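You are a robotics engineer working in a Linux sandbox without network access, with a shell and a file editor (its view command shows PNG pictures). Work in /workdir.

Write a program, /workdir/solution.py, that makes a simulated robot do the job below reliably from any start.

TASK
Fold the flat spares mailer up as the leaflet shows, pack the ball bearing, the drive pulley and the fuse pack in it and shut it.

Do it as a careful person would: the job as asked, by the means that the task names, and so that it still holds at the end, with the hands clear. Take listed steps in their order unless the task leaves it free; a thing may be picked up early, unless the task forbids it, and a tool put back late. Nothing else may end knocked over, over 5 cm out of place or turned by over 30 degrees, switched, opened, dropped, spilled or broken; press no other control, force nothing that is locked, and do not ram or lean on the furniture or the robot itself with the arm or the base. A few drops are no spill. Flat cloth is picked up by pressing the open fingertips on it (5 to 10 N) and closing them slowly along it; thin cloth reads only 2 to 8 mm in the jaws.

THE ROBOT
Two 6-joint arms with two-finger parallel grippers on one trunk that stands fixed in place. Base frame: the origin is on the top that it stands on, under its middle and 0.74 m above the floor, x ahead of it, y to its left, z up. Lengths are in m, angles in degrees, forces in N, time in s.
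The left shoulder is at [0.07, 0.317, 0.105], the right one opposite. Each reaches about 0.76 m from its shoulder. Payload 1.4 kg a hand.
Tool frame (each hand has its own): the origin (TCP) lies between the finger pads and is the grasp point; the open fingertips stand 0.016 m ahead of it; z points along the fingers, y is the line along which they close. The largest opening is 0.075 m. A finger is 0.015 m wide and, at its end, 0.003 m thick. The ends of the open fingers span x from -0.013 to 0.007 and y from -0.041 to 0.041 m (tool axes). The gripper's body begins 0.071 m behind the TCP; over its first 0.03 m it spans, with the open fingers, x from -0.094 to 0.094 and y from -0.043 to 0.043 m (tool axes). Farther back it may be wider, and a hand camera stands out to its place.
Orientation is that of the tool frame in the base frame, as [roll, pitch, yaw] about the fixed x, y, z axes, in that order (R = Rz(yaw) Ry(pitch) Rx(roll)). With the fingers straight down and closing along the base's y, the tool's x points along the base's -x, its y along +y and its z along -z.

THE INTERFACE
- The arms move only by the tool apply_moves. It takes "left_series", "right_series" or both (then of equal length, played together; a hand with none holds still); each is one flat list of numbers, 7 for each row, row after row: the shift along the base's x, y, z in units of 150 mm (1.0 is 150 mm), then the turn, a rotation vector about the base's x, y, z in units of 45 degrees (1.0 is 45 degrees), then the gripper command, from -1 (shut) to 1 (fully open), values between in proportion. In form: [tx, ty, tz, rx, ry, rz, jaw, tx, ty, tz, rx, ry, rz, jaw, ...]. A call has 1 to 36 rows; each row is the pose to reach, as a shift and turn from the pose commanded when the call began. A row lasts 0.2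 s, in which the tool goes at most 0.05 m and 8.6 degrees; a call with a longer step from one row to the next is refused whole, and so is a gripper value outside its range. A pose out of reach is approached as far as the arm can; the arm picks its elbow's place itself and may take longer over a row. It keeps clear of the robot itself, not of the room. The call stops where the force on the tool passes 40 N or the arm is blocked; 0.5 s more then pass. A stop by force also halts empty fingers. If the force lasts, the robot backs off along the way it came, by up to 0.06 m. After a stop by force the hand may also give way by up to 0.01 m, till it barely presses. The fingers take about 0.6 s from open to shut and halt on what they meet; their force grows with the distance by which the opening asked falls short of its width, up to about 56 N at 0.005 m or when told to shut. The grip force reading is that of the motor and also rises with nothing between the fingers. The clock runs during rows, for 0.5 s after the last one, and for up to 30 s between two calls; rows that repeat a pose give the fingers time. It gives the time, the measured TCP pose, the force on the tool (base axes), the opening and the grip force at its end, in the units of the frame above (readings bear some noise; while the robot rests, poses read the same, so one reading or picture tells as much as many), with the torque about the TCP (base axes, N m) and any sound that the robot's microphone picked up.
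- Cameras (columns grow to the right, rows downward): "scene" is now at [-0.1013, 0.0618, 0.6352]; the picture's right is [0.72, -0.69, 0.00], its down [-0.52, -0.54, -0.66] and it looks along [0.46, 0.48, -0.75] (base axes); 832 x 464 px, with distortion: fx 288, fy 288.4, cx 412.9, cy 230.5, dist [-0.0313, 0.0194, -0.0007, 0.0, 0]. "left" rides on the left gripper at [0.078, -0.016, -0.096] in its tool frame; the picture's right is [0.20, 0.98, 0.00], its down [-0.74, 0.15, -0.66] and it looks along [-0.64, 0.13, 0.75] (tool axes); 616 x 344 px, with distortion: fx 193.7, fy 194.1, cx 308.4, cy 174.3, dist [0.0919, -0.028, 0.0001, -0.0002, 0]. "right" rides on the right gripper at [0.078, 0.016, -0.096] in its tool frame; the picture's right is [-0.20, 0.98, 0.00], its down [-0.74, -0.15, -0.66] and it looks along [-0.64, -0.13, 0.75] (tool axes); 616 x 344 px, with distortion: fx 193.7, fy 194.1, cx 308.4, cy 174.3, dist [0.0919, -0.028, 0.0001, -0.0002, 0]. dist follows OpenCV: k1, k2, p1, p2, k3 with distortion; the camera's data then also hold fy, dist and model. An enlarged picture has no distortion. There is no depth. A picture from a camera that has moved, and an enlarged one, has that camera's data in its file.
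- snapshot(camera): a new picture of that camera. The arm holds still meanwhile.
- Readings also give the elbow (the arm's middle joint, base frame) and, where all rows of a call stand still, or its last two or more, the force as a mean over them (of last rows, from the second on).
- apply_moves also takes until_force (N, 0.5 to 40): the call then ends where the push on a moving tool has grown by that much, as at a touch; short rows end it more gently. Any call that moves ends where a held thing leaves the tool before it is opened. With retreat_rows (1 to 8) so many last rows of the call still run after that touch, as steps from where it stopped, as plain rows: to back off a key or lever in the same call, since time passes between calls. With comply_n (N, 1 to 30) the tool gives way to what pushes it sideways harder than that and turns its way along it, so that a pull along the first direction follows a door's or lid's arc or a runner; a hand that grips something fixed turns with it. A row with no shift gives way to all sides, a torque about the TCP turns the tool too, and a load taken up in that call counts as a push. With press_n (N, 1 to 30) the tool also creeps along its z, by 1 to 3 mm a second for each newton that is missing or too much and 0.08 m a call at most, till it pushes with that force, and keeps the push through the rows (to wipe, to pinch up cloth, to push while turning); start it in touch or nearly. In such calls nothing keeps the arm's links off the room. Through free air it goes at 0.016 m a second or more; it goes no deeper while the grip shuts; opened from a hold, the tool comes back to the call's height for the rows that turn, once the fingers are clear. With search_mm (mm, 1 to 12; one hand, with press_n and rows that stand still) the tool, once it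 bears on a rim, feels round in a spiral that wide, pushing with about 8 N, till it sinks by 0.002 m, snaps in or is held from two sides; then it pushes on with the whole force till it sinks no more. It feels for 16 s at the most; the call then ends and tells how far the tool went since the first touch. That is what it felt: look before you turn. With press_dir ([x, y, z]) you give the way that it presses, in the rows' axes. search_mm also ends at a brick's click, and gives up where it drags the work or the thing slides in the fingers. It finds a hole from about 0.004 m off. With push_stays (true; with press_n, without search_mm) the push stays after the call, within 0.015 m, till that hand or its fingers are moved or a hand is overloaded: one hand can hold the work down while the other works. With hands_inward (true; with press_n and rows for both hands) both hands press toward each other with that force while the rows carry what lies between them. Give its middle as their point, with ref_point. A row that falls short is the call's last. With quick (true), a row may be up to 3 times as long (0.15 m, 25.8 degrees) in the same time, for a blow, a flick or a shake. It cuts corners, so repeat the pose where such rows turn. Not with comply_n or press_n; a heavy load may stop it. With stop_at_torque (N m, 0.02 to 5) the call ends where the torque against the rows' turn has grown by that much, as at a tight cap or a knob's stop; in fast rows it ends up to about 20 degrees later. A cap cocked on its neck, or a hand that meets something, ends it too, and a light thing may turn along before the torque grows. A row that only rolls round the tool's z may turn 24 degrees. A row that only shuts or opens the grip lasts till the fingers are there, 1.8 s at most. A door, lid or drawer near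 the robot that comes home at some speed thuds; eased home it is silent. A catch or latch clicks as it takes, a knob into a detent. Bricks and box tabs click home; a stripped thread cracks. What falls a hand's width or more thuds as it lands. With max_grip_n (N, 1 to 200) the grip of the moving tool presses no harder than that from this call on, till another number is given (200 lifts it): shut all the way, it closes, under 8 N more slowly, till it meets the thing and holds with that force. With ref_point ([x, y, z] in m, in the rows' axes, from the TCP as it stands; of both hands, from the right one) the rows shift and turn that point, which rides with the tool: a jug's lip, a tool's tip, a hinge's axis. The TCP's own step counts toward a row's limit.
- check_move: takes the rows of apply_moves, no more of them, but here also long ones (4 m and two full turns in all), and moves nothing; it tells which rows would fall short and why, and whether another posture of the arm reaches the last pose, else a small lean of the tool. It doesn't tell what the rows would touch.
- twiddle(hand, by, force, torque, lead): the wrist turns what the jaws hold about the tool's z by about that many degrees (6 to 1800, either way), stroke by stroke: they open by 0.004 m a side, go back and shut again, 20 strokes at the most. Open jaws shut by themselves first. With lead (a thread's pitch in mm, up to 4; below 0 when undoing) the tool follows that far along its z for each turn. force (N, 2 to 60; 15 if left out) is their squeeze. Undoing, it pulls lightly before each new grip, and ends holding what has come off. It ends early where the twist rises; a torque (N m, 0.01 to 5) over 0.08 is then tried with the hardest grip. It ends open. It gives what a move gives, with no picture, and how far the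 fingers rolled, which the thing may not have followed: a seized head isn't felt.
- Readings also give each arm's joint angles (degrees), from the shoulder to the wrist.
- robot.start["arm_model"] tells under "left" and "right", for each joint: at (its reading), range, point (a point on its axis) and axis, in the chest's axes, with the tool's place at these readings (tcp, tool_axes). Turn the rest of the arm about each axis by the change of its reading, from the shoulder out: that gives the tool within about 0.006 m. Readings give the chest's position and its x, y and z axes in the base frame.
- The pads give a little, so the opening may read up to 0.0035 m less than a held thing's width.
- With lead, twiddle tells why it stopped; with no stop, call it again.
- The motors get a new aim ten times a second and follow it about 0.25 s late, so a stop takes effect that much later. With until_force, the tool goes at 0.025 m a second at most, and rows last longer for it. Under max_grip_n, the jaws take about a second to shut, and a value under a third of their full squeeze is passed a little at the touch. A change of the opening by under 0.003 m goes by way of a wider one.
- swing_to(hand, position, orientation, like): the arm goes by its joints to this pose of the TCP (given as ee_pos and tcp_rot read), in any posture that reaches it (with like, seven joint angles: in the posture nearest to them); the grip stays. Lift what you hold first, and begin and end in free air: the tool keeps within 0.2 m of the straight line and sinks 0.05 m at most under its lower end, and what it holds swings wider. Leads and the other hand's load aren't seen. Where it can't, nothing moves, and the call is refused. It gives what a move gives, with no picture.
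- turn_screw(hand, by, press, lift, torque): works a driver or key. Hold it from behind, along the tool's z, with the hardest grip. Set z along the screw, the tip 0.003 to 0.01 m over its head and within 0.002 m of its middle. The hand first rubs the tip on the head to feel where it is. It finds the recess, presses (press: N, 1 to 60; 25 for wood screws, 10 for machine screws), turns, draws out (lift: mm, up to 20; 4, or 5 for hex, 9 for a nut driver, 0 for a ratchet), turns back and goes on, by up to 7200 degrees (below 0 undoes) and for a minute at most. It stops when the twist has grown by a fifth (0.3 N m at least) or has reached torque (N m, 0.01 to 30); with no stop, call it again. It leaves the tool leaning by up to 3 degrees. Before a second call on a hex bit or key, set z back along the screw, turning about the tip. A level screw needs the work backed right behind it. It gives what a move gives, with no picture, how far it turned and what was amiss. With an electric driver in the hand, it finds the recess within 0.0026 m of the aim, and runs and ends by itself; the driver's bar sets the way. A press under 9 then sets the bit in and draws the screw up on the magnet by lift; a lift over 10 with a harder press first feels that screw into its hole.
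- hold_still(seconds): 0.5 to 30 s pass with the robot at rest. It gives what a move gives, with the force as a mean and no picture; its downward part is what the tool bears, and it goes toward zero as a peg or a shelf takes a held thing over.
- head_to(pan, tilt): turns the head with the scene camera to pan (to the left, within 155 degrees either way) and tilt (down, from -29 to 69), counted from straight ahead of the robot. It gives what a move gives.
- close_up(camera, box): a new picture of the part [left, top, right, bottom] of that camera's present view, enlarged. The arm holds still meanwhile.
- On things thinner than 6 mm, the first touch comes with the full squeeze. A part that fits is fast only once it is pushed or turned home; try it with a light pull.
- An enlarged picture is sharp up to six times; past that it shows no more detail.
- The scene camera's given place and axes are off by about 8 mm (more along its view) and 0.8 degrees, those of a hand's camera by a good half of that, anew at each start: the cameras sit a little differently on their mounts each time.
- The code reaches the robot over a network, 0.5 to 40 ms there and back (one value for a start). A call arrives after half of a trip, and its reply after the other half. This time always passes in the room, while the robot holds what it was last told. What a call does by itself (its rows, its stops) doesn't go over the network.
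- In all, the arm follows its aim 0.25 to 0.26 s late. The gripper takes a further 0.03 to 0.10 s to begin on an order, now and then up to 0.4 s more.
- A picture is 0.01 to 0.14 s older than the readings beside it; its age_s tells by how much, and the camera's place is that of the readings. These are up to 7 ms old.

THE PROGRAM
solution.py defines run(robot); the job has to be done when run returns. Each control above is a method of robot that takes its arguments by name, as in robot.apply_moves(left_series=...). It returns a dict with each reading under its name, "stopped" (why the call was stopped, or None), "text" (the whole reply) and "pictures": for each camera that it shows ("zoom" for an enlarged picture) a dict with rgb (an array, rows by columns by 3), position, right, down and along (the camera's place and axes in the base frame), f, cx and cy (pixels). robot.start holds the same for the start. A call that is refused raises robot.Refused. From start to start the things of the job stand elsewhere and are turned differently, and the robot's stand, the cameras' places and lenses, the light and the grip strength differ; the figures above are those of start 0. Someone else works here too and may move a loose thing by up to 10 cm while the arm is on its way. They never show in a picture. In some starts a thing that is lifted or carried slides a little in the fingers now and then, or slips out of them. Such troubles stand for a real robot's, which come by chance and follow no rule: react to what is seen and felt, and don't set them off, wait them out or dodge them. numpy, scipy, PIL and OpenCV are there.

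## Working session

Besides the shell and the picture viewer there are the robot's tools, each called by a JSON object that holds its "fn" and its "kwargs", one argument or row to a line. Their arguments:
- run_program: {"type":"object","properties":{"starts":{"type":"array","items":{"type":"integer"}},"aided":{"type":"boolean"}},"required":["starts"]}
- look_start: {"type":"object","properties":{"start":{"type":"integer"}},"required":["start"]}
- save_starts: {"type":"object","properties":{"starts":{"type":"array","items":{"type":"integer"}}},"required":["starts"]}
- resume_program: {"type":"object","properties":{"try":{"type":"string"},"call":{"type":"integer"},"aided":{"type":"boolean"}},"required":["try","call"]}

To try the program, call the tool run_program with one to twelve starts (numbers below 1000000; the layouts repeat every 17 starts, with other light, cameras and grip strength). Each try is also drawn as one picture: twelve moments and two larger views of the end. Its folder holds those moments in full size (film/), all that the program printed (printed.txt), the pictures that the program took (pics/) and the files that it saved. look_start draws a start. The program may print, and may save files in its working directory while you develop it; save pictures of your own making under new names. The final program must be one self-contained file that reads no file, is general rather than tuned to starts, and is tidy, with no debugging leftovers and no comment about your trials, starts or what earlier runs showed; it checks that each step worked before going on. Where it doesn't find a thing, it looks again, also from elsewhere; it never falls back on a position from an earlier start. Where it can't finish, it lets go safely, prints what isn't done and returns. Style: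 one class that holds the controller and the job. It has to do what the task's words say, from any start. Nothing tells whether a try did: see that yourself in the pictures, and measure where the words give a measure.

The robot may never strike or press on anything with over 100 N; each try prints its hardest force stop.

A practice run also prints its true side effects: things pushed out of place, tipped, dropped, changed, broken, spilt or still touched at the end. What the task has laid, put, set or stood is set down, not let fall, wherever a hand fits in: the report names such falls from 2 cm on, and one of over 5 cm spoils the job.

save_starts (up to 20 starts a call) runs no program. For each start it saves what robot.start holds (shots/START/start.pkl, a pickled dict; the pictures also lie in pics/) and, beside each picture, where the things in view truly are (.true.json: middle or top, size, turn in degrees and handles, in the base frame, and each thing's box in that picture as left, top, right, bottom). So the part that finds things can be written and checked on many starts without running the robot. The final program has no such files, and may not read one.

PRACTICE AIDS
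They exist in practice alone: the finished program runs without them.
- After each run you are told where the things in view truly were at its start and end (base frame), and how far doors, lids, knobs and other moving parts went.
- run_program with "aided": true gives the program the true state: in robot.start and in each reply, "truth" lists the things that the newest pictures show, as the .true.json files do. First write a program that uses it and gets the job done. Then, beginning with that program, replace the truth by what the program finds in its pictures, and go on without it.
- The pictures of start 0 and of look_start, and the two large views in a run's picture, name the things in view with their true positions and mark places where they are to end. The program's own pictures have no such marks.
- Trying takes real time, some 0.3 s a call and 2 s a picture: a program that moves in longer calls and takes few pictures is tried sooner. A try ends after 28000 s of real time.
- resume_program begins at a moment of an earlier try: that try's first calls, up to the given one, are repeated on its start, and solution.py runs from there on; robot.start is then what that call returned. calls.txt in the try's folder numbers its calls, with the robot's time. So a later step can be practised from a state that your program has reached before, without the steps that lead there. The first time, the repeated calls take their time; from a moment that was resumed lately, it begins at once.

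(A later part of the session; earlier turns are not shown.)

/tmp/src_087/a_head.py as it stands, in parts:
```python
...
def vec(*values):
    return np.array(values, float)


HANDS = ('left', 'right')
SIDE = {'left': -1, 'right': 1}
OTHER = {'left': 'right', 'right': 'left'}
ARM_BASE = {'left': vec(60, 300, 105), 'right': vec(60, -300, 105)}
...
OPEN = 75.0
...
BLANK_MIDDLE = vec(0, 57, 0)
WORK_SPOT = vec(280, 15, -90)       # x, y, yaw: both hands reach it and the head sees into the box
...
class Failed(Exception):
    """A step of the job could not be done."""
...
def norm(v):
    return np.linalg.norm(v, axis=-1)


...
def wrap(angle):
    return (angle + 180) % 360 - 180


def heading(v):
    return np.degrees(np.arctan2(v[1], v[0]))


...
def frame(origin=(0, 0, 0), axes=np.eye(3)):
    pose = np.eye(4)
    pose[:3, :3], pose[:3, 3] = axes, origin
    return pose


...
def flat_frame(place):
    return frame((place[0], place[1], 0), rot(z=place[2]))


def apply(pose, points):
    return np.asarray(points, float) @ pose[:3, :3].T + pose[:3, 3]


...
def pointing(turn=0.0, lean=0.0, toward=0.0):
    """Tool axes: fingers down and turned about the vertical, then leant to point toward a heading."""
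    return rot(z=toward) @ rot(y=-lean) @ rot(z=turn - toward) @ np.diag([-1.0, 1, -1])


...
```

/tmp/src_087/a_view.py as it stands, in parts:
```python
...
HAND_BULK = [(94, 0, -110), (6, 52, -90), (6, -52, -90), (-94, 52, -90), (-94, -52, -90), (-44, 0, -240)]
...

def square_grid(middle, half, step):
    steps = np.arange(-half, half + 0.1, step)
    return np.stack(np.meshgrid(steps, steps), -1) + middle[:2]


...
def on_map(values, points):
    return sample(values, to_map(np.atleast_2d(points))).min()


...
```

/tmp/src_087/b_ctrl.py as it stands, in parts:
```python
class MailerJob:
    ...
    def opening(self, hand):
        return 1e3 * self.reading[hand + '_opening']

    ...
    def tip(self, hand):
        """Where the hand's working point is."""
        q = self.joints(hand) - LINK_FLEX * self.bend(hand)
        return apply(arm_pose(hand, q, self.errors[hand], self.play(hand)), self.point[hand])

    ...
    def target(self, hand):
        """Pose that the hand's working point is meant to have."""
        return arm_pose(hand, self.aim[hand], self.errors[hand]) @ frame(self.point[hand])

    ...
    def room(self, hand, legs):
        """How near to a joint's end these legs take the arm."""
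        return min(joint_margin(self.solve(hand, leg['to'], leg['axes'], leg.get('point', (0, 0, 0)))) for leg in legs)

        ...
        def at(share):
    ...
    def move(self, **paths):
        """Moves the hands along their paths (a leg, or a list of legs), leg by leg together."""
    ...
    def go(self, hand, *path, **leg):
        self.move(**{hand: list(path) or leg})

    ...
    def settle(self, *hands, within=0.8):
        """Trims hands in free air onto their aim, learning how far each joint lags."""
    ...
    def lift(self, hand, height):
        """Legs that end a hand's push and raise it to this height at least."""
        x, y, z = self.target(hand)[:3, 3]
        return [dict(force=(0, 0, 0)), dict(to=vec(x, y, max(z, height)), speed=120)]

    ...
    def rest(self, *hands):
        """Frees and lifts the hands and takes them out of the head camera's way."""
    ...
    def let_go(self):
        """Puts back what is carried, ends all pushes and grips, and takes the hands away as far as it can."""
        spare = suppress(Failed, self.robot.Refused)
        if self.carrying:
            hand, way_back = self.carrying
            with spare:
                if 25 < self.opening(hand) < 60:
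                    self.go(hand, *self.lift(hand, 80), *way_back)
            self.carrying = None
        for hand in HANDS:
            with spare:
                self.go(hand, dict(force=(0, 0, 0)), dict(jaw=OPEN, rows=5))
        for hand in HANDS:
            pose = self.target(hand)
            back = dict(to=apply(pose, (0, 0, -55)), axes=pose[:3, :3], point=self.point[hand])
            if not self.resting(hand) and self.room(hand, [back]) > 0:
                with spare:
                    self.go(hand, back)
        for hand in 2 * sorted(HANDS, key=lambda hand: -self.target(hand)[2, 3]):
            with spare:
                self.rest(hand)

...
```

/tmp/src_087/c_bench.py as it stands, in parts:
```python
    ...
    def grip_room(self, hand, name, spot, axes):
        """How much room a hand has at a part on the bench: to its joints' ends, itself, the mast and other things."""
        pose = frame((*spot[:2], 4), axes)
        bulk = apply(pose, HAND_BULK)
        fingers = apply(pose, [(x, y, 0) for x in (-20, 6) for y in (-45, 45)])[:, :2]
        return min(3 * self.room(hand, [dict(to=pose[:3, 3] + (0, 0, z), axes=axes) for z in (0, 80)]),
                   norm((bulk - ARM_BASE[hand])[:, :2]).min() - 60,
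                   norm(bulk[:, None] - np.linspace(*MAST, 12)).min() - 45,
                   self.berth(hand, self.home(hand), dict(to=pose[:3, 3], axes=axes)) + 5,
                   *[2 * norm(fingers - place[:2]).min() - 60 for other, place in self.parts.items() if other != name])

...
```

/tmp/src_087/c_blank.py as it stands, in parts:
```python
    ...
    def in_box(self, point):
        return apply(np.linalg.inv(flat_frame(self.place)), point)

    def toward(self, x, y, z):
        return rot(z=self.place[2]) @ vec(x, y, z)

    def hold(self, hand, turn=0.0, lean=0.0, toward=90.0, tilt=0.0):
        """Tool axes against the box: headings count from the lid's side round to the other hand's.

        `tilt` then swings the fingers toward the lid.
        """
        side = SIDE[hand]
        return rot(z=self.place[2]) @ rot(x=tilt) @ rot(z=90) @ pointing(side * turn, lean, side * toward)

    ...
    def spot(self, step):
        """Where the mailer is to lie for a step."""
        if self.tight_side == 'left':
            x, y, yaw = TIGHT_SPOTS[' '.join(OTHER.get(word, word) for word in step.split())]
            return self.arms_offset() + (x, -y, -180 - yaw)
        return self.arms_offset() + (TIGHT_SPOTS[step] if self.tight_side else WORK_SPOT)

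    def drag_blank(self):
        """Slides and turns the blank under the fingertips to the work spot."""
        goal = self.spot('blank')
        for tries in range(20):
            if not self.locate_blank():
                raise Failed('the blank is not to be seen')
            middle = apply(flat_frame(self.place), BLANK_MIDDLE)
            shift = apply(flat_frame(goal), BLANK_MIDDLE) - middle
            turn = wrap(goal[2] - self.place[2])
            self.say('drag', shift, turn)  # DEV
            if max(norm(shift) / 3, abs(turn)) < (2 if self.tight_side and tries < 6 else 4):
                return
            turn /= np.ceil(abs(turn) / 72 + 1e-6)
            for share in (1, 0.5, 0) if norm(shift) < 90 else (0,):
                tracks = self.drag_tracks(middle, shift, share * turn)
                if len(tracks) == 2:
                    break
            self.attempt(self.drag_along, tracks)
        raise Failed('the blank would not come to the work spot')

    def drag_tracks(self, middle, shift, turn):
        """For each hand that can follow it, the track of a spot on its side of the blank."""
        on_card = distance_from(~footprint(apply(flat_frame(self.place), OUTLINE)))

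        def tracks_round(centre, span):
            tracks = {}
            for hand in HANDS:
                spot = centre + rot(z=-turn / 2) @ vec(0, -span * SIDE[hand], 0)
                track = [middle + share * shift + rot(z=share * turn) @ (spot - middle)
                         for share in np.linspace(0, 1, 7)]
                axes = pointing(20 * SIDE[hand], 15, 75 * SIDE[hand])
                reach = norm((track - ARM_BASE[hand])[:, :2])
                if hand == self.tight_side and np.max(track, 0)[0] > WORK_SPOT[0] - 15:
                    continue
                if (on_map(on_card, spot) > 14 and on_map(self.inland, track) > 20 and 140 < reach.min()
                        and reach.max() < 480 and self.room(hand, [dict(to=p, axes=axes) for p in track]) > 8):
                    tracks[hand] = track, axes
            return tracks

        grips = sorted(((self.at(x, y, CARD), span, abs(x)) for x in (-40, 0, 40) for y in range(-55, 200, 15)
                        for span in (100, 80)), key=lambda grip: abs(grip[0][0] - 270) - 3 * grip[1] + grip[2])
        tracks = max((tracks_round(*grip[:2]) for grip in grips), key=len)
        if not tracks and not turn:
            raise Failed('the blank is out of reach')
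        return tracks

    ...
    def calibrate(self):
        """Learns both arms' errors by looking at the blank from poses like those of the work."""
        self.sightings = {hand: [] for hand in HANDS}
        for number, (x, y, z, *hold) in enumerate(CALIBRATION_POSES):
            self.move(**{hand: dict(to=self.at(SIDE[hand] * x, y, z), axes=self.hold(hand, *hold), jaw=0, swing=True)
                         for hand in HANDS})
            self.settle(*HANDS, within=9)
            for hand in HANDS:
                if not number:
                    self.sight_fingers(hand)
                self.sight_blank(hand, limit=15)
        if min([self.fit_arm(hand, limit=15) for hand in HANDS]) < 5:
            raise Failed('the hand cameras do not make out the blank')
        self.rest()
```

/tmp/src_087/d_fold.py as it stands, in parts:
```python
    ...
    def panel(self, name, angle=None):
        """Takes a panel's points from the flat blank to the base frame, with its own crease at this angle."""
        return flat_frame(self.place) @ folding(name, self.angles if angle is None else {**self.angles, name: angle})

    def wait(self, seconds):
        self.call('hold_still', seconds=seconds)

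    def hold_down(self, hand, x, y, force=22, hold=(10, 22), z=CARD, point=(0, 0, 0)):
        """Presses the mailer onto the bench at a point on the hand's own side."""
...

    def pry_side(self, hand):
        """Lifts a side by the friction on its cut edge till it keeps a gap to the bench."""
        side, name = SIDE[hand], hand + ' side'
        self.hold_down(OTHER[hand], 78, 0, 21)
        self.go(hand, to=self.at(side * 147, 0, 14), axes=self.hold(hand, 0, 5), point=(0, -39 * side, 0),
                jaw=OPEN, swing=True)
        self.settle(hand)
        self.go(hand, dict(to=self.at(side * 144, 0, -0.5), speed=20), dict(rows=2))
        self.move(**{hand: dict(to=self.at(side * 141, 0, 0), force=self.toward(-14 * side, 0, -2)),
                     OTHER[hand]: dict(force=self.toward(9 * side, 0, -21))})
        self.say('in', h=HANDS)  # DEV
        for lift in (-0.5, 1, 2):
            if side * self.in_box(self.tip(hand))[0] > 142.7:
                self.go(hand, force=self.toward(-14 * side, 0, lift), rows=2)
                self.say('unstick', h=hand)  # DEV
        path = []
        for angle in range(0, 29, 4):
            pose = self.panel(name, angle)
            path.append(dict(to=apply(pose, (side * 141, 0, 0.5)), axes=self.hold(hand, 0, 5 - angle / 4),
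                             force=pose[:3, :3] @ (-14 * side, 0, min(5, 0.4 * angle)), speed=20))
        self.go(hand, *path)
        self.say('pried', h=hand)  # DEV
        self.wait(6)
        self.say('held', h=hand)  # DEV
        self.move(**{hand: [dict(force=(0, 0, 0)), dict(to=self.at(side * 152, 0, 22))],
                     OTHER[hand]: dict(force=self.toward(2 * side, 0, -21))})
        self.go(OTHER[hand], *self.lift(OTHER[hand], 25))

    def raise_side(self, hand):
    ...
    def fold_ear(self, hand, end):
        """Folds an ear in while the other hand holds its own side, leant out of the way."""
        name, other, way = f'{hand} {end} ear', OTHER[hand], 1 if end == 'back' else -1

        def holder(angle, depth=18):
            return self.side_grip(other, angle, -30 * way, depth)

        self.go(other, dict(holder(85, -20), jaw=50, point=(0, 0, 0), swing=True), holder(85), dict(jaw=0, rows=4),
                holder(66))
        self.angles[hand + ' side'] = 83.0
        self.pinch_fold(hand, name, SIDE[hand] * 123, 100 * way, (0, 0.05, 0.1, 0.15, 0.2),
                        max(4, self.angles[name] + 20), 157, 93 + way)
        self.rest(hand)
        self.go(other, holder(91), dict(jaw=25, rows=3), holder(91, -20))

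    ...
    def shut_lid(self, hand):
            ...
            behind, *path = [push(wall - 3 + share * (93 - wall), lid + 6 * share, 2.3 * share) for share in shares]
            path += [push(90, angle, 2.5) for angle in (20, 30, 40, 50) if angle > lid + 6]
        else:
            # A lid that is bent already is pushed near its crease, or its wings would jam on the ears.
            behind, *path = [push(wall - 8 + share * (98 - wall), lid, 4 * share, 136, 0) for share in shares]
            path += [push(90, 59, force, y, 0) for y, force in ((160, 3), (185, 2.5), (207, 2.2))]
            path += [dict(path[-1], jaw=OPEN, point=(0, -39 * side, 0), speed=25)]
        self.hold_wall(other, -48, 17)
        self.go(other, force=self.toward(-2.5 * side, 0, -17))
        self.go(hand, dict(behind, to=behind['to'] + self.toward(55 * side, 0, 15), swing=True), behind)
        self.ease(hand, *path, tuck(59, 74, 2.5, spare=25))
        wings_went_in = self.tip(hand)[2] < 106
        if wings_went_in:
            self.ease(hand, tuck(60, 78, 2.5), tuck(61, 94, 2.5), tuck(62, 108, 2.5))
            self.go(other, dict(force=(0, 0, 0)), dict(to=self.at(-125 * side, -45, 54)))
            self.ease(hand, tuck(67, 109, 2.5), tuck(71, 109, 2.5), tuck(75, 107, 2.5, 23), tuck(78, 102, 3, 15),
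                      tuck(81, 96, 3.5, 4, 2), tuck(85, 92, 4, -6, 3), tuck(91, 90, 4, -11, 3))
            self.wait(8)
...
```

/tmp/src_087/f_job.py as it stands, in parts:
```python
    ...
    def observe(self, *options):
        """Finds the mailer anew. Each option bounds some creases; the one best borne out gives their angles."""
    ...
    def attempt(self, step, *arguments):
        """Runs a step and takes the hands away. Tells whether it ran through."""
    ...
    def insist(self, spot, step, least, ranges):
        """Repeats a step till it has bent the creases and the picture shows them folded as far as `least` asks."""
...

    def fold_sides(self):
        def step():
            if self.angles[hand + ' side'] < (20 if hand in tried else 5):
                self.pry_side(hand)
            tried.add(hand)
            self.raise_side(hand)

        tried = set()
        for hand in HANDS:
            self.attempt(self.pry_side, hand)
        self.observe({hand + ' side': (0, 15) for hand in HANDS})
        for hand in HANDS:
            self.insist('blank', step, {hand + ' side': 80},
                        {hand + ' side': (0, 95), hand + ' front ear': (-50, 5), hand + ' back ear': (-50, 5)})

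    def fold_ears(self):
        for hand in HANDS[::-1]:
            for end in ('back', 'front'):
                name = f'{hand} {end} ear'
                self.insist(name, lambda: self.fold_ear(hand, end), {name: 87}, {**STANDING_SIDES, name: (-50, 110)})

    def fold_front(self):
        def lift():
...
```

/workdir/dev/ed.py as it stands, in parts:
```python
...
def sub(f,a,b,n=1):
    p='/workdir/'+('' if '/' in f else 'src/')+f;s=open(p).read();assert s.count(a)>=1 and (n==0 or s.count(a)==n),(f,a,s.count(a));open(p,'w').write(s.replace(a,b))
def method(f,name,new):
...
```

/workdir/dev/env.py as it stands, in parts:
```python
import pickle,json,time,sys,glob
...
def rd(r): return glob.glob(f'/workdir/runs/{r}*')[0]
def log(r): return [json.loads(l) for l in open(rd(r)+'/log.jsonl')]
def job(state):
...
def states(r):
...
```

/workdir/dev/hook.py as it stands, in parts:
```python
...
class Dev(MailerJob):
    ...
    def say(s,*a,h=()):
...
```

```bash
cd /workdir; cat > dev/chg.py <<'E'
# chg.py run name.. : calls at which these true angles changed
exec(open('/workdir/dev/env.py').read())
was=None;o=''
for l in log(sys.argv[1]):
    a=[l['T'][k]['now'] for k in sys.argv[2:]]
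    if was is None or abs(vec(*a)-was).max()>0.6: o+=f"{l['n']}:"+'/'.join(f'{x:.1f}' for x in a)+' ';was=vec(*a)
print(o)
E
python3 dev/chg.py 087_start63 'left side' 'right side'; cat > dev/lidst.py <<'E'
exec(open('/workdir/dev/env.py').read())
for d in sorted(glob.glob('/workdir/runs/*')):
    r=d.split('/')[-1]
    if r[:3]<sys.argv[1]: continue
    try: t=open(d+'/say.txt').read()
    except: continue
    m=re.search(r'\[(\d+)\] OK 7',t)
    if not m: continue
    L={l['n']:l for l in log(r)};n=int(m[1]);o=r
    if not L[n]['T']: continue
    for k in (n,n+7):
        T=L[k]['T'];o+=' | '+' '.join(f"{T[k]['now']:.1f}" for k in('left side','right side','left lid wing','right lid wing'))
    print(o,' flap',T['lid flap']['now'],'ears',T['left back ear']['now'],T['right back ear']['now'],'again',t.count('AGAIN shut'),'OK 8' in t)
E
python3 dev/lidst.py 083
```

```text
083_start14 | 91.4 89.8 85.5 86.2 | 91.6 89.8 85.5 86.2  flap 73.5 ears 92.5 92.6 again 3 False
083_start15 | 89.4 90.5 86.1 86.6 | 89.8 90.5 86.1 86.5  flap 73.4 ears 91.9 92.1 again 0 True
083_start16 | 89.4 88.8 86.4 86.5 | 89.5 88.8 86.4 86.5  flap 73.1 ears 92.0 92.3 again 0 True
083_start18 | 89.3 89.1 86.6 86.8 | 89.5 89.1 86.5 86.8  flap 73.1 ears 92.0 92.6 again 0 True
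083_start28 | 89.2 89.9 85.4 85.3 | 91.1 89.9 85.3 85.3  flap 73.9 ears 92.1 92.2 again 3 False
083_start4 | 89.4 88.8 86.2 86.0 | 90.1 88.8 86.2 86.0  flap 73.2 ears 91.9 92.0 again 0 True
083_start5 | 89.0 89.3 85.2 84.7 | 91.1 89.3 85.2 84.7  flap 73.4 ears 91.7 91.3 again 3 False
083_start8 | 89.5 89.5 85.9 85.3 | 90.0 89.5 85.9 85.3  flap 73.2 ears 92.3 92.3 again 0 True
083_start9 | 89.2 90.0 85.3 84.5 | 89.8 90.0 85.3 84.5  flap 73.6 ears 91.9 92.0 again 0 True
084_start13 | 89.8 88.9 90.5 90.5 | 90.6 88.9 90.4 90.5  flap 73.4 ears 92.3 92.3 again 0 True
084_start14 | 89.2 88.9 90.6 89.5 | 90.0 88.9 90.6 89.5  flap 73.4 ears 91.7 92.2 again 0 True
084_start20 | 89.8 88.9 65.7 88.0 | 89.8 88.9 65.7 88.0  flap 72.5 ears 93.1 92.1 again 3 False
084_start28 | 89.4 89.5 88.7 90.4 | 90.1 89.5 88.7 90.4  flap 73.7 ears 91.9 92.2 again 0 True
084_start35 | 89.6 88.9 90.5 90.5 | 89.7 88.9 90.5 90.5  flap 73.2 ears 91.8 92.2 again 0 True
084_start41 | 89.1 89.7 90.0 90.5 | 89.5 89.7 90.0 90.5  flap 74.0 ears 92.0 91.8 again 0 True
084_start44 | 89.2 89.9 90.4 90.7 | 89.7 89.9 90.4 90.7  flap 73.2 ears 91.9 92.2 again 0 True
084_start5 | 89.5 89.9 89.0 90.0 | 90.1 89.9 89.0 90.0  flap 73.3 ears 92.3 91.8 again 0 True
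086_start20 | 89.4 89.0 89.9 90.5 | 89.6 89.0 89.9 90.5  flap 74.1 ears 91.5 91.7 again 0 True
086_start34 | 89.2 89.6 89.7 90.5 | 89.9 89.6 89.7 90.5  flap 73.7 ears 92.2 92.0 again 0 True
086_start36 | 89.1 89.0 89.5 90.4 | 90.2 89.0 89.4 90.4  flap 73.3 ears 92.1 92.3 again 0 True
086_start37 | 90.9 89.0 89.8 90.2 | 91.6 89.0 89.8 90.2  flap 74.1 ears 91.8 91.8 again 0 True
086_start40 | 89.3 89.1 90.8 91.2 | 89.7 89.1 90.8 91.1  flap 74.2 ears 91.6 91.5 again 0 True
086_start44 | 89.9 88.8 88.8 90.9 | 91.0 88.8 88.8 90.9  flap 72.9 ears 91.7 92.3 again 0 True
087_start61 | 89.3 89.0 90.0 90.5 | 89.9 89.0 90.0 90.5  flap 74.3 ears 92.2 92.1 again 0 True
087_start63 | 89.3 89.8 88.1 88.6 | 89.3 91.6 88.0 88.6  flap 73.7 ears 92.6 92.5 again 3 FalseTraceback (most recent call last):
  File "/workdir/dev/chg.py", line 5, in <module>
    a=[l['T'][k]['now'] for k in sys.argv[2:]]
       ~~~~~~^^^
KeyError: 'left side'
```

```bash
cd /workdir; cat dev/ed.py; cat dev/full.py; cat > /tmp/e.py <<'E'
exec(open('/workdir/dev/ed.py').read())
sub('b_ctrl.py',"""                self.go(hand, dict(force=(0, 0, 0)), dict(jaw=OPEN, rows=5))
""","""                self.go(hand, dict(force=(0, 0, 0)), dict(jaw=OPEN if self.opening(hand) > 1 else 0, rows=5))
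""")
sub('c_blank.py',"""                axes = pointing(20 * SIDE[hand], 15, 75 * SIDE[hand])
                reach = norm((track - ARM_BASE[hand])[:, :2])
                if hand == self.tight_side and np.max(track, 0)[0] > WORK_SPOT[0] - 15:
                    continue
                if (on_map(on_card, spot) > 14 and on_map(self.inland, track) > 20 and 140 < reach.min()
                        and reach.max() < 480 and self.room(hand, [dict(to=p, axes=axes) for p in track]) > 8):
                    tracks[hand] = track, axes
            return tracks
""","""                reach = norm((track - ARM_BASE[hand])[:, :2])
                if (on_map(on_card, spot) < 14 or on_map(self.inland, track) < 20 or reach.min() < 140 or reach.max() > 480
                        or hand == self.tight_side and np.max(track, 0)[0] > WORK_SPOT[0] - 15):
                    continue
                for twist in (20, -15, 55):
                    axes = pointing(twist * SIDE[hand], 15, 75 * SIDE[hand])
                    if (min(foot_room(hand, frame(p, axes)) for p in track) > margin
                            and self.room(hand, [dict(to=p, axes=axes) for p in track]) > 8):
                        tracks[hand] = track, axes
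                        break
            return tracks
""")
sub('c_blank.py',"def drag_tracks(self, middle, shift, turn):","def drag_tracks(self, middle, shift, turn, margin):")
sub('c_blank.py',"self.drag_tracks(middle, shift, share * turn)","self.drag_tracks(middle, shift, share * turn, margin)")
sub('c_blank.py',"""        goal = self.spot('blank')
        for tries in range(20):""","""        goal, margin = self.spot('blank'), 15
        for tries in range(20):""")
sub('c_blank.py',"""            self.attempt(self.drag_along, tracks)
""","""            if not self.attempt(self.drag_along, tracks):
                margin = min(margin + 10, 55)
""")
sub('c_bench.py',"""                   norm((bulk - ARM_BASE[hand])[:, :2]).min() - 60,
                   norm(bulk""","""                   foot_room(hand, pose), norm(bulk""")
sub('a_view.py',"""def square_grid(""",'''def foot_room(hand, pose):
    """How far a hand and its camera keep from the foot of their own arm."""
    return norm((apply(pose, HAND_BULK) - ARM_BASE[hand])[:, :2]).min() - 60


def square_grid(''')
sub('c_blank.py',"""            self.move(**{hand: dict(to=self.at(SIDE[hand] * x, y, z), axes=self.hold(hand, *hold), jaw=0, swing=True)
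                         for hand in HANDS})
""","""            try:
                self.move(**{hand: dict(to=self.at(SIDE[hand] * x, y, z), axes=self.hold(hand, *hold), jaw=0, swing=True)
                             for hand in HANDS})
            except Failed:
                self.rest()
                continue
""")
method('d_fold.py','pry_side','''    def pry_side(self, hand, force):
        """Lifts a side by the friction on its cut edge till it keeps a gap to the bench."""
        side, name, other = SIDE[hand], hand + ' side', OTHER[hand]

        def pry(angle):
            pose = self.panel(name, angle)
            return dict(to=apply(pose, (side * 141, 0, 0.5)), axes=self.hold(hand, 0, 5 - angle / 4),
                        force=pose[:3, :3] @ (-force * side, 0, min(5, 0.4 * angle)), speed=20)

        self.hold_down(other, 78, 0, 21)
        self.go(hand, to=self.at(side * 147, 0, 14), axes=self.hold(hand, 0, 5), point=(0, -39 * side, 0),
                jaw=OPEN, swing=True)
        self.settle(hand)
        self.go(hand, dict(to=self.at(side * 144, 0, -0.5), speed=20), dict(rows=2))
        self.move(**{hand: dict(to=self.at(side * 141, 0, 0), force=self.toward(-force * side, 0, -2)),
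                     other: dict(force=self.toward((force - 5) * side, 0, -21))})
        self.say('in', h=HANDS)  # DEV
        self.go(hand, *map(pry, range(0, 29, 4)))
        self.say('pried', h=hand)  # DEV
        slipped = side * self.in_box(self.tip(hand))[0] < 110
        if not slipped:
            self.wait(6)
        self.say('held', h=hand)  # DEV
        self.move(**{hand: [dict(force=(0, 0, 0)), dict(to=self.at(side * 152, 0, 22))],
                     other: dict(force=self.toward(2 * side, 0, -21))})
        self.go(other, *self.lift(other, 25))
        if slipped:
            raise Failed(f'the finger slipped off the {name}')
''')
method('f_job.py','fold_sides','''    def fold_sides(self):
        def pry():
            for force in (14.5, 15.5, 16.5):
                pried = self.attempt(self.pry_side, hand, force)
                self.angles[hand + ' side'] = 10.0 if pried else 3.0
                self.observe()
                if pried:
                    return

        def step():
            if hand in tried and self.angles[hand + ' side'] < 20:
                pry()
            tried.add(hand)
            self.raise_side(hand)

        tried = set()
        for hand in HANDS:
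            pry()
        for hand in HANDS:
            self.insist('blank', step, {hand + ' side': 80},
                        {hand + ' side': (0, 95), hand + ' front ear': (-50, 5), hand + ' back ear': (-50, 5)})
''')
sub('d_fold.py',"""        self.go(other, holder(91), dict(jaw=25, rows=3), holder(91, -20))""",
"""        upright = 95 if self.angles[other + ' front ear'] > 60 else 91
        self.go(other, holder(upright), dict(jaw=25, rows=3), holder(91, -20))""")
sub('d_fold.py',"""        self.go(other, force=self.toward(-2.5 * side, 0, -17))
""","""        # A side that leans in catches the wing, so the holding finger draws it outward.
        self.go(other, to=self.target(other)[:3, 3] + self.toward(-2 * side, 0, 0), force=self.toward(-3 * side, 0, -17))
""")
E
python3 /tmp/e.py; grep -h "OK 7" runs/086_start37/say.txt runs/086_start44/say.txt; FROM=8 Q=1 python3 dev/mk.py dev/full.py 087_start63 559
```

```text
import re,sys
def sub(f,a,b,n=1):
    p='/workdir/'+('' if '/' in f else 'src/')+f;s=open(p).read();assert s.count(a)>=1 and (n==0 or s.count(a)==n),(f,a,s.count(a));open(p,'w').write(s.replace(a,b))
def method(f,name,new):
    p='/workdir/'+('' if '/' in f else 'src/')+f;s=open(p).read();m=re.search(r'^( *)def '+name+r'\(.*?(?=^\n*\1(?:def |# ---)|^\n\n\S|\Z)',s,re.S|re.M);assert m,name
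    open(p,'w').write(s[:m.start()]+new.strip('\n')+'\n'*bool(new)+s[m.end():])


ONCE=False
def main(s):
    s.FROM=FIRST;s.work()
    if s.T: s.where()
[506] OK 7 pack | 284,5,2,-94,0
[466] OK 7 pack | 288,12,2,-89,0
```

{"fn": "resume_program", "kwargs": {
  "try": "087_start63",
  "call": 559,
  "aided": true
}}

```text
start 63: the program ran to its end; ended at 1336 s after 39 calls; force stops 0; side effects: none; picture: runs/088_start63/film.png
truly, at the start (base frame, m): flat spares mailer middle [0.16, 0.082, 0.002], turned -65.0 degrees; ball bearing middle [0.043, -0.106, 0.009], turned -71.0 degrees; flat spares mailer inside top [0.162, 0.083, 0.003], turned -65.0 degrees; drive pulley middle [0.002, 0.481, 0.009], turned -38.0 degrees; fuse pack middle [0.145, -0.188, 0.009], turned -38.0 degrees; flat spares mailer lid flap middle [0.399, 0.196, 0.002], turned to 0.0 degrees (shut 90.0, open 0.0); leaflet middle [0.454, -0.246, 0.133], turned -88.0 degrees; flat spares mailer left lid wing middle [0.281, 0.256, 0.002], turned to 0.0 degrees (shut 90.0, open 0.0); flat spares mailer lid middle [0.324, 0.16, 0.002], turned to -0.0 degrees (shut 90.0, open 0.0); flat spares mailer left back ear middle [0.194, 0.226, 0.002], turned to 0.0 degrees (shut 90.0, open 0.0); flat spares mailer right lid wing middle [0.371, 0.066, 0.002], turned to 0.0 degrees (shut 90.0, open 0.0); flat spares mailer back wall middle [0.244, 0.122, 0.002], turned to -0.0 degrees (shut 90.0, open 0.0); parts carton middle [0.487, 0.53, 0.032], turned -90.0 degrees; parts bin middle [0.475, 0.53, 0.038], turned -92.0 degrees; flat spares mailer right side middle [0.21, -0.022, 0.002], turned to 0.0 degrees (shut 90.0, open 0.0); flat spares mailer right back ear middle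 [0.293, 0.018, 0.002], turned to 0.0 degrees (shut 90.0, open 0.0)
truly, at the end (base frame, m): flat spares mailer inside top [0.218, 0.033, 0.003], turned -81.0 degrees; flat spares mailer left lid wing middle [0.208, 0.12, 0.029], turned to 88.0 degrees (shut 90.0, open 0.0); flat spares mailer left side middle [0.202, 0.124, 0.026], turned to 89.7 degrees (shut 90.0, open 0.0); leaflet middle [0.467, -0.243, 0.133], turned -91.0 degrees; flat spares mailer right side middle [0.229, -0.058, 0.026], turned to 89.7 degrees (shut 90.0, open 0.0); flat spares mailer right lid wing middle [0.234, -0.053, 0.029], turned to 88.4 degrees (shut 90.0, open 0.0); flat spares mailer back wall middle [0.285, 0.043, 0.026], turned to 87.5 degrees (shut 90.0, open 0.0); flat spares mailer lid middle [0.223, 0.034, 0.047], turned to 95.0 degrees (shut 90.0, open 0.0); flat spares mailer wall top middle [0.151, 0.023, 0.05], turned to 85.7 degrees (shut 90.0, open 0.0); flat spares mailer lid flap middle [0.159, 0.024, 0.024], turned to 84.7 degrees (shut 90.0, open 0.0); flat spares mailer inner wall middle [0.154, 0.024, 0.026], turned to 93.4 degrees (shut 90.0, open 0.0); flat spares mailer front wall middle [0.147, 0.023, 0.026], turned to 89.4 degrees (shut 90.0, open 0.0); parts bin middle [0.475, 0.53, 0.038], turned -92.0 degrees; parts carton middle [0.487, 0.53, 0.032], turned -90.0 degrees; parts bin middle [0.475, 0.66, 0.038], turned -87.0 degrees; parts carton middle [0.487, 0.66, 0.032], turned -85.0 degrees
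truly, parts that move: flat spares mailer lid flap turns from 90 (shut) to 0 (open) degrees: 0 at the start, -2.5 to 125.6 on the way, 84.7 at the end; flat spares mailer left lid wing turns from 90 (shut) to 0 (open) degrees: 0 at the start, 0 to 148.4 on the way, 88 at the end; flat spares mailer lid turns from 90 (shut) to 0 (open) degrees: -0 at the start, -1.4 to 95.1 on the way, 95 at the end; flat spares mailer left back ear turns from 90 (shut) to 0 (open) degrees: 0 at the start, -61.2 to 157.1 on the way, 89.4 at the end; flat spares mailer right lid wing turns from 90 (shut) to 0 (open) degrees: 0 at the start, 0 to 149.2 on the way, 88.4 at the end; flat spares mailer back wall turns from 90 (shut) to 0 (open) degrees: -0 at the start, -0.9 to 87.6 on the way, 87.5 at the end; flat spares mailer right side turns from 90 (shut) to 0 (open) degrees: 0 at the start, 0 to 158.7 on the way, 89.7 at the end; flat spares mailer right back ear turns from 90 (shut) to 0 (open) degrees: 0 at the start, -71.8 to 157 on the way, 89.9 at the end
The mailer is folded, packed and shut.
```

```bash
cd /workdir; sed -i "s/^for l in log(sys.argv\[1\]):/for l in log(sys.argv[1]):\n    if not all(k in l['T'] for k in sys.argv[2:]): continue/" dev/chg.py; python3 dev/chg.py 088 'left side' 'right side'; FROM=0 Q=1 python3 dev/mk.py dev/full.py; cat > /tmp/t.py <<'E'
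exec(open('/workdir/dev/env.py').read())
for r in ('087_start12','087_start46','087_start57'):
    S=states(r);t=open(rd(r)+'/say.txt').read()
    for n in [int(n) for n in re.findall(r'\[(\d+)\] drag \[',t)][:4]:
        s=job(S[n]);goal=s.spot('blank');middle = apply(flat_frame(s.place), BLANK_MIDDLE)
        shift = apply(flat_frame(goal), BLANK_MIDDLE) - middle;turn = wrap(goal[2] - s.place[2]);turn /= np.ceil(abs(turn) / 72 + 1e-6);t0=time.time()
        for share in (1, 0.5, 0) if norm(shift) < 90 else (0,):
            tr=s.drag_tracks(middle, shift, share * turn,15)
            if len(tr)==2: break
        print(r,n,shift,round(turn),share,{h:(k[0][0][:2],k[0][-1][:2],round(heading(-k[1][:,0]))) for h,k in tr.items()},round(time.time()-t0,1))
E
python3 /tmp/t.py | sed 's/array//g'
```

```text
560:89.3/91.1 561:89.3/89.2 
087_start12 46 [84.3 19.5  0. ] -25 1 {'left': (([172.7, 184.6]), ([298.7, 213.5]), 15), 'right': (([216.3, -10.6]), ([255.1,  18.3]), 19)} 0.3
087_start12 66 [89.4 10.2  0. ] -25 1 {'left': (([173.2, 183.2]), ([304.2, 202.8]), 15), 'right': (([216.7, -12. ]), ([260.7,   7.6]), 19)} 0.3
087_start12 80 [90.4 11.1  0. ] -25 0 {'left': (([167., 173.]), ([257.4, 184. ]), 15), 'right': (([167., -27.]), ([257.4, -16. ]), 19)} 0.3
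087_start12 94 [90.5 10.8  0. ] -25 0 {'left': (([166.8, 173. ]), ([257.3, 183.9]), 15), 'right': (([166.8, -27. ]), ([257.3, -16.1]), 19)} 0.3
087_start46 71 [87.6 13.2  0. ] -27 1 {'left': (([168.1, 191. ]), ([299.4, 214.1]), 15), 'right': (([214. ,  -3.7]), ([253.5,  19.4]), 19)} 0.4
087_start46 91 [91.   9.3  0. ] -27 0 {'left': (([164. , 181.2]), ([255. , 190.5]), 15), 'right': (([164. , -18.8]), ([255. ,  -9.5]), 19)} 0.4
087_start46 105 [90.9 10.6  0. ] -27 0 {'left': (([164.2, 180.6]), ([255.1, 191.1]), 15), 'right': (([164.2, -19.4]), ([255.1,  -8.9]), 19)} 0.4
087_start46 119 [90.9 10.6  0. ] -27 0 {'left': (([164.1, 180.5]), ([255. , 191.1]), 15), 'right': (([164.1, -19.5]), ([255. ,  -8.9]), 19)} 0.4
087_start57 116 [108.8 366.5   0. ] 50 0 {'left': (([ 210. , -137.1]), ([318.8, 229.4]), -19), 'right': (([ 210. , -337.1]), ([318.8,  29.4]), 19)} 0.3
087_start57 136 [100.1 356.4   0. ] 51 0 {'left': (([ 221.8, -129.6]), ([322. , 226.8]), -19), 'right': (([ 221.8, -329.6]), ([322. ,  26.8]), 19)} 0.3
087_start57 150 [ 84.7 347.4   0. ] 51 0 {'left': (([ 239.8, -120.8]), ([324.6, 226.6]), -19), 'right': (([ 239.8, -320.8]), ([324.6,  26.6]), 19)} 0.3
087_start57 160 [ 47.8 111.9   0. ] 51 0 {'left': (([ 273.5, -113.5]), ([321.2,  -1.5]), -19), 'right': (([ 273.5, -313.5]), ([ 321.2, -201.5]), 19)} 0.5
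```

```bash
cd /workdir; python3 - <<'E'
exec(open('/workdir/dev/ed.py').read())
sub('c_blank.py',"""                if (on_map(on_card, spot) < 14 or on_map(self.inland, track) < 20 or reach.min() < 140 or reach.max() > 480
""","""                if (on_map(on_card, spot) < 14 or on_map(self.inland, track) < 20
                        or reach.min() < 135 + margin or reach.max() > 480
""")
E
cat > /tmp/t.py <<'E'
exec(open('/workdir/dev/env.py').read())
seen=set()
for d in sorted(glob.glob('/workdir/runs/0[78]*'))[::-1]:
    r=d.split('/')[-1];lay=int(r[9:])%17
    if lay in seen: continue
    try: t=open(d+'/say.txt').read();ns=[int(n) for n in re.findall(r'\[(\d+)\] drag \[',t)];s=job(states(r)[ns[0]]);s.inland.shape
    except: continue
    seen.add(lay);o=f'{lay} {r} drags {len(ns)}'
    goal=s.spot('blank');middle = apply(flat_frame(s.place), BLANK_MIDDLE)
    shift = apply(flat_frame(goal), BLANK_MIDDLE) - middle
    for m in (15,35,55):
        try: o+=' '+''.join(h[0] for h in s.drag_tracks(middle, shift, 0,m))
        except Failed: o+=' none'
    print(o)
E
python3 /tmp/t.py | sort -n; FROM=0 Q=1 python3 dev/mk.py dev/full.py
```

```text
0 086_start34 drags 8 lr lr lr
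1 084_start35 drags 9 lr l l
2 086_start36 drags 8 lr lr lr
3 086_start37 drags 9 lr lr lr
4 083_start4 drags 8 lr lr lr
5 084_start5 drags 9 l l l
6 087_start57 drags 12 lr r r
7 084_start41 drags 8 l l l
8 083_start8 drags 11 lr l l
9 083_start9 drags 8 lr lr lr
10 087_start61 drags 5 lr lr lr
11 084_start28 drags 6 lr lr lr
12 087_start63 drags 8 lr lr lr
13 084_start13 drags 9 lr lr lr
14 084_start14 drags 8 l l l
15 083_start15 drags 11 lr lr lr
16 083_start16 drags 10 lr lr lr
```

{"fn": "run_program", "kwargs": {
  "starts": [12,29,46,57,51,52,53,54,58,62,66,67],
  "aided": true
}}

```text
start 12: the program ran to its end; ended at 1347 s after 611 calls; force stops 0; side effects: none; picture: runs/089_start12/film.png
truly, at the start (base frame, m): flat spares mailer middle [0.16, 0.082, 0.002], turned -65.0 degrees; ball bearing middle [0.043, -0.106, 0.009], turned -71.0 degrees; flat spares mailer inside top [0.162, 0.083, 0.003], turned -65.0 degrees; drive pulley middle [0.002, 0.481, 0.009], turned -38.0 degrees; fuse pack middle [0.145, -0.188, 0.009], turned -38.0 degrees; flat spares mailer lid flap middle [0.399, 0.196, 0.002], turned to 0.0 degrees (shut 90.0, open 0.0); leaflet middle [0.454, -0.246, 0.133], turned -88.0 degrees; flat spares mailer left lid wing middle [0.281, 0.256, 0.002], turned to 0.0 degrees (shut 90.0, open 0.0); flat spares mailer lid middle [0.324, 0.16, 0.002], turned to -0.0 degrees (shut 90.0, open 0.0); flat spares mailer left back ear middle [0.194, 0.226, 0.002], turned to 0.0 degrees (shut 90.0, open 0.0); flat spares mailer right lid wing middle [0.371, 0.066, 0.002], turned to 0.0 degrees (shut 90.0, open 0.0); flat spares mailer back wall middle [0.244, 0.122, 0.002], turned to -0.0 degrees (shut 90.0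, open 0.0); parts carton middle [0.487, 0.53, 0.032], turned -90.0 degrees; parts bin middle [0.475, 0.53, 0.038], turned -92.0 degrees; flat spares mailer right side middle [0.21, -0.022, 0.002], turned to 0.0 degrees (shut 90.0, open 0.0); flat spares mailer right back ear middle [0.293, 0.018, 0.002], turned to 0.0 degrees (shut 90.0, open 0.0)
truly, at the end (base frame, m): flat spares mailer middle [0.215, 0.031, 0.002], turned -80.0 degrees; ball bearing middle [0.19, 0.064, 0.012], turned -29.0 degrees; flat spares mailer inside top [0.217, 0.031, 0.003], turned -80.0 degrees; drive pulley middle [0.204, -0.011, 0.012], turned -167.0 degrees; fuse pack middle [0.246, 0.037, 0.012], turned 100.0 degrees; flat spares mailer left side middle [0.199, 0.121, 0.026], turned to 89.7 degrees (shut 90.0, open 0.0); flat spares mailer left lid wing middle [0.204, 0.118, 0.029], turned to 88.1 degrees (shut 90.0, open 0.0); leaflet middle [0.471, -0.24, 0.133], turned -92.0 degrees; flat spares mailer left back ear middle [0.269, 0.106, 0.026], turned to 89.5 degrees (shut 90.0, open 0.0); flat spares mailer right side middle [0.232, -0.059, 0.026], turned to 89.7 degrees (shut 90.0, open 0.0); flat spares mailer right lid wing middle [0.236, -0.054, 0.029], turned to 89.4 degrees (shut 90.0, open 0.0); flat spares mailer back wall middle [0.284, 0.044, 0.026], turned to 87.5 degrees (shut 90.0, open 0.0); flat spares mailer lid middle [0.222, 0.032, 0.047], turned to 94.8 degrees (shut 90.0, open 0.0); flat spares mailer right back ear middle [0.292, -0.021, 0.026], turned to 89.4 degrees (shut 90.0, open 0.0); flat spares mailer wall top middle [0.15, 0.019, 0.05], turned to 86.8 degrees (shut 90.0, open 0.0); flat spares mailer lid flap middle [0.158, 0.021, 0.025],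 turned to 84.9 degrees (shut 90.0, open 0.0)
truly, parts that move: flat spares mailer lid flap turns from 90 (shut) to 0 (open) degrees: 0 at the start, -1.5 to 126.4 on the way, 84.9 at the end; flat spares mailer left lid wing turns from 90 (shut) to 0 (open) degrees: 0 at the start, 0 to 148.7 on the way, 88.1 at the end; flat spares mailer lid turns from 90 (shut) to 0 (open) degrees: -0 at the start, -1.4 to 94.9 on the way, 94.8 at the end; flat spares mailer left back ear turns from 90 (shut) to 0 (open) degrees: 0 at the start, -56 to 157.3 on the way, 89.5 at the end; flat spares mailer right lid wing turns from 90 (shut) to 0 (open) degrees: 0 at the start, 0 to 151.1 on the way, 89.4 at the end; flat spares mailer back wall turns from 90 (shut) to 0 (open) degrees: -0 at the start, -2.1 to 87.5 on the way, 87.5 at the end; flat spares mailer right side turns from 90 (shut) to 0 (open) degrees: 0 at the start, 0 to 158.8 on the way, 89.7 at the end; flat spares mailer right back ear turns from 90 (shut) to 0 (open) degrees: 0 at the start, -72.2 to 156.7 on the way, 89.4 at the end
A step was cut short: the inner wall has jammed between the fingers
again 297 latch
A step was cut short: the inner wall has jammed between the fingers
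again 320 latch
A step was cut short: stopped in row 4 (right hand): the held thing left the tool; the commanded pose is now the measured one
A step was cut short: a hand fell short of its path
The mailer is folded, packed and shut.

start 29: the program ran to its end; ended at 878 s after 377 calls; force stops 1, the hardest at 40 N; side effects: none; picture: runs/089_start29/film.png
truly, at the start (base frame, m): flat spares mailer middle [0.16, 0.082, 0.002], turned -65.0 degrees; ball bearing middle [0.043, -0.106, 0.009], turned -71.0 degrees; flat spares mailer inside top [0.162, 0.083, 0.003], turned -65.0 degrees; drive pulley middle [0.002, 0.481, 0.009], turned -38.0 degrees; fuse pack middle [0.145, -0.188, 0.009], turned -38.0 degrees; flat spares mailer lid flap middle [0.399, 0.196, 0.002], turned to 0.0 degrees (shut 90.0, open 0.0); leaflet middle [0.454, -0.246, 0.133], turned -88.0 degrees; flat spares mailer left lid wing middle [0.281, 0.256, 0.002], turned to 0.0 degrees (shut 90.0, open 0.0); flat spares mailer lid middle [0.324, 0.16, 0.002], turned to -0.0 degrees (shut 90.0, open 0.0); flat spares mailer left back ear middle [0.194, 0.226, 0.002], turned to 0.0 degrees (shut 90.0, open 0.0); flat spares mailer right lid wing middle [0.371, 0.066, 0.002], turned to 0.0 degrees (shut 90.0, open 0.0); flat spares mailer back wall middle [0.244, 0.122, 0.002], turned to -0.0 degrees (shut 90.0, open 0.0); parts carton middle [0.487, 0.53, 0.032], turned -90.0 degrees; parts bin middle [0.475, 0.53, 0.038], turned -92.0 degrees; flat spares mailer right side middle [0.21, -0.022, 0.002], turned to 0.0 degrees (shut 90.0, open 0.0); flat spares mailer right back ear middle [0.293, 0.018, 0.002], turned to 0.0 degrees (shut 90.0, open 0.0)
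truly, at the end (base frame, m): flat spares mailer middle [0.264, 0.089, 0.002], turned -72.0 degrees; ball bearing middle [0.17, 0.441, 0.009], turned -31.0 degrees; flat spares mailer inside top [0.266, 0.089, 0.003], turned -72.0 degrees; drive pulley middle [0.002, 0.481, 0.009], turned -38.0 degrees; fuse pack middle [0.145, -0.188, 0.009], turned -38.0 degrees; flat spares mailer left side middle [0.236, 0.176, 0.026], turned to 89.3 degrees (shut 90.0, open 0.0); flat spares mailer left back ear middle [0.305, 0.17, 0.026], turned to 93.1 degrees (shut 90.0, open 0.0); flat spares mailer left lid wing middle [0.406, 0.246, 0.002], turned to 0.2 degrees (shut 90.0, open 0.0); flat spares mailer left front ear middle [0.184, 0.128, 0.026], turned to 94.0 degrees (shut 90.0, open 0.0); leaflet middle [0.464, -0.241, 0.133], turned -91.0 degrees; flat spares mailer back wall middle [0.353, 0.118, 0.002], turned to -0.0 degrees (shut 90.0, open 0.0); flat spares mailer inner wall middle [0.191, 0.064, 0.055], turned to 77.2 degrees (shut 90.0, open 0.0); flat spares mailer lid middle [0.437, 0.146, 0.002], turned to 0.0 degrees (shut 90.0, open 0.0); flat spares mailer front wall middle [0.185, 0.062, 0.021], turned to 52.2 degrees (shut 90.0, open 0.0); flat spares mailer wall top middle [0.17, 0.057, 0.043], turned to 28.6 degrees (shut 90.0, open 0.0); flat spares mailer right back ear middle [0.346, 0.048, 0.025], turned to 92.4 degrees (shut 90.0, open 0.0)
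truly, parts that move: flat spares mailer lid flap turns from 90 (shut) to 0 (open) degrees: 0 at the start, 0 to 0 on the way, 0 at the end; flat spares mailer left lid wing turns from 90 (shut) to 0 (open) degrees: 0 at the start, 0 to 0.3 on the way, 0.2 at the end; flat spares mailer lid turns from 90 (shut) to 0 (open) degrees: -0 at the start, -0.1 to 0.2 on the way, 0 at the end; flat spares mailer left back ear turns from 90 (shut) to 0 (open) degrees: 0 at the start, -39.8 to 157 on the way, 93.1 at the end; flat spares mailer right lid wing turns from 90 (shut) to 0 (open) degrees: 0 at the start, 0 to 0.3 on the way, 0.3 at the end; flat spares mailer back wall turns from 90 (shut) to 0 (open) degrees: -0 at the start, -0.8 to 1.6 on the way, -0 at the end; flat spares mailer right side turns from 90 (shut) to 0 (open) degrees: 0 at the start, 0 to 153 on the way, 91.1 at the end; flat spares mailer right back ear turns from 90 (shut) to 0 (open) degrees: 0 at the start, -52.7 to 156.2 on the way, 92.4 at the end
A step was cut short: stopped in row 5 (left hand): the force on the tool passed its limit at 40 N (the readings are from after the stop); the commanded pose is now the measured one
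again 319 latch
A step was cut short: the inner wall does not go down
again 335 latch
A step was cut short: the inner wall does not go down
again 355 latch
A step was cut short: the inner wall does not go down
Stopped: the front wall's tabs do not take. Not done: the front wall, the back wall and the flap, the wings, packing the parts, shutting the lid.

start 46: the program ran to its end; ended at 1249 s after 609 calls; force stops 0; side effects: none; picture: runs/089_start46/film.png
truly, at the start (base frame, m): flat spares mailer middle [0.16, 0.082, 0.002], turned -65.0 degrees; ball bearing middle [0.043, -0.106, 0.009], turned -71.0 degrees; flat spares mailer inside top [0.162, 0.083, 0.003], turned -65.0 degrees; drive pulley middle [0.002, 0.481, 0.009], turned -38.0 degrees; fuse pack middle [0.145, -0.188, 0.009], turned -38.0 degrees; flat spares mailer lid flap middle [0.399, 0.196, 0.002], turned to 0.0 degrees (shut 90.0, open 0.0); leaflet middle [0.454, -0.246, 0.133], turned -88.0 degrees; flat spares mailer left lid wing middle [0.281, 0.256, 0.002], turned to 0.0 degrees (shut 90.0, open 0.0); flat spares mailer lid middle [0.324, 0.16, 0.002], turned to -0.0 degrees (shut 90.0, open 0.0); flat spares mailer left back ear middle [0.194, 0.226, 0.002], turned to 0.0 degrees (shut 90.0, open 0.0); flat spares mailer right lid wing middle [0.371, 0.066, 0.002], turned to 0.0 degrees (shut 90.0, open 0.0); flat spares mailer back wall middle [0.244, 0.122, 0.002], turned to -0.0 degrees (shut 90.0, open 0.0); parts carton middle [0.487, 0.53, 0.032], turned -90.0 degrees; parts bin middle [0.475, 0.53, 0.038], turned -92.0 degrees; flat spares mailer right side middle [0.21, -0.022, 0.002], turned to 0.0 degrees (shut 90.0, open 0.0); flat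 spares mailer right back ear middle [0.293, 0.018, 0.002], turned to 0.0 degrees (shut 90.0, open 0.0)
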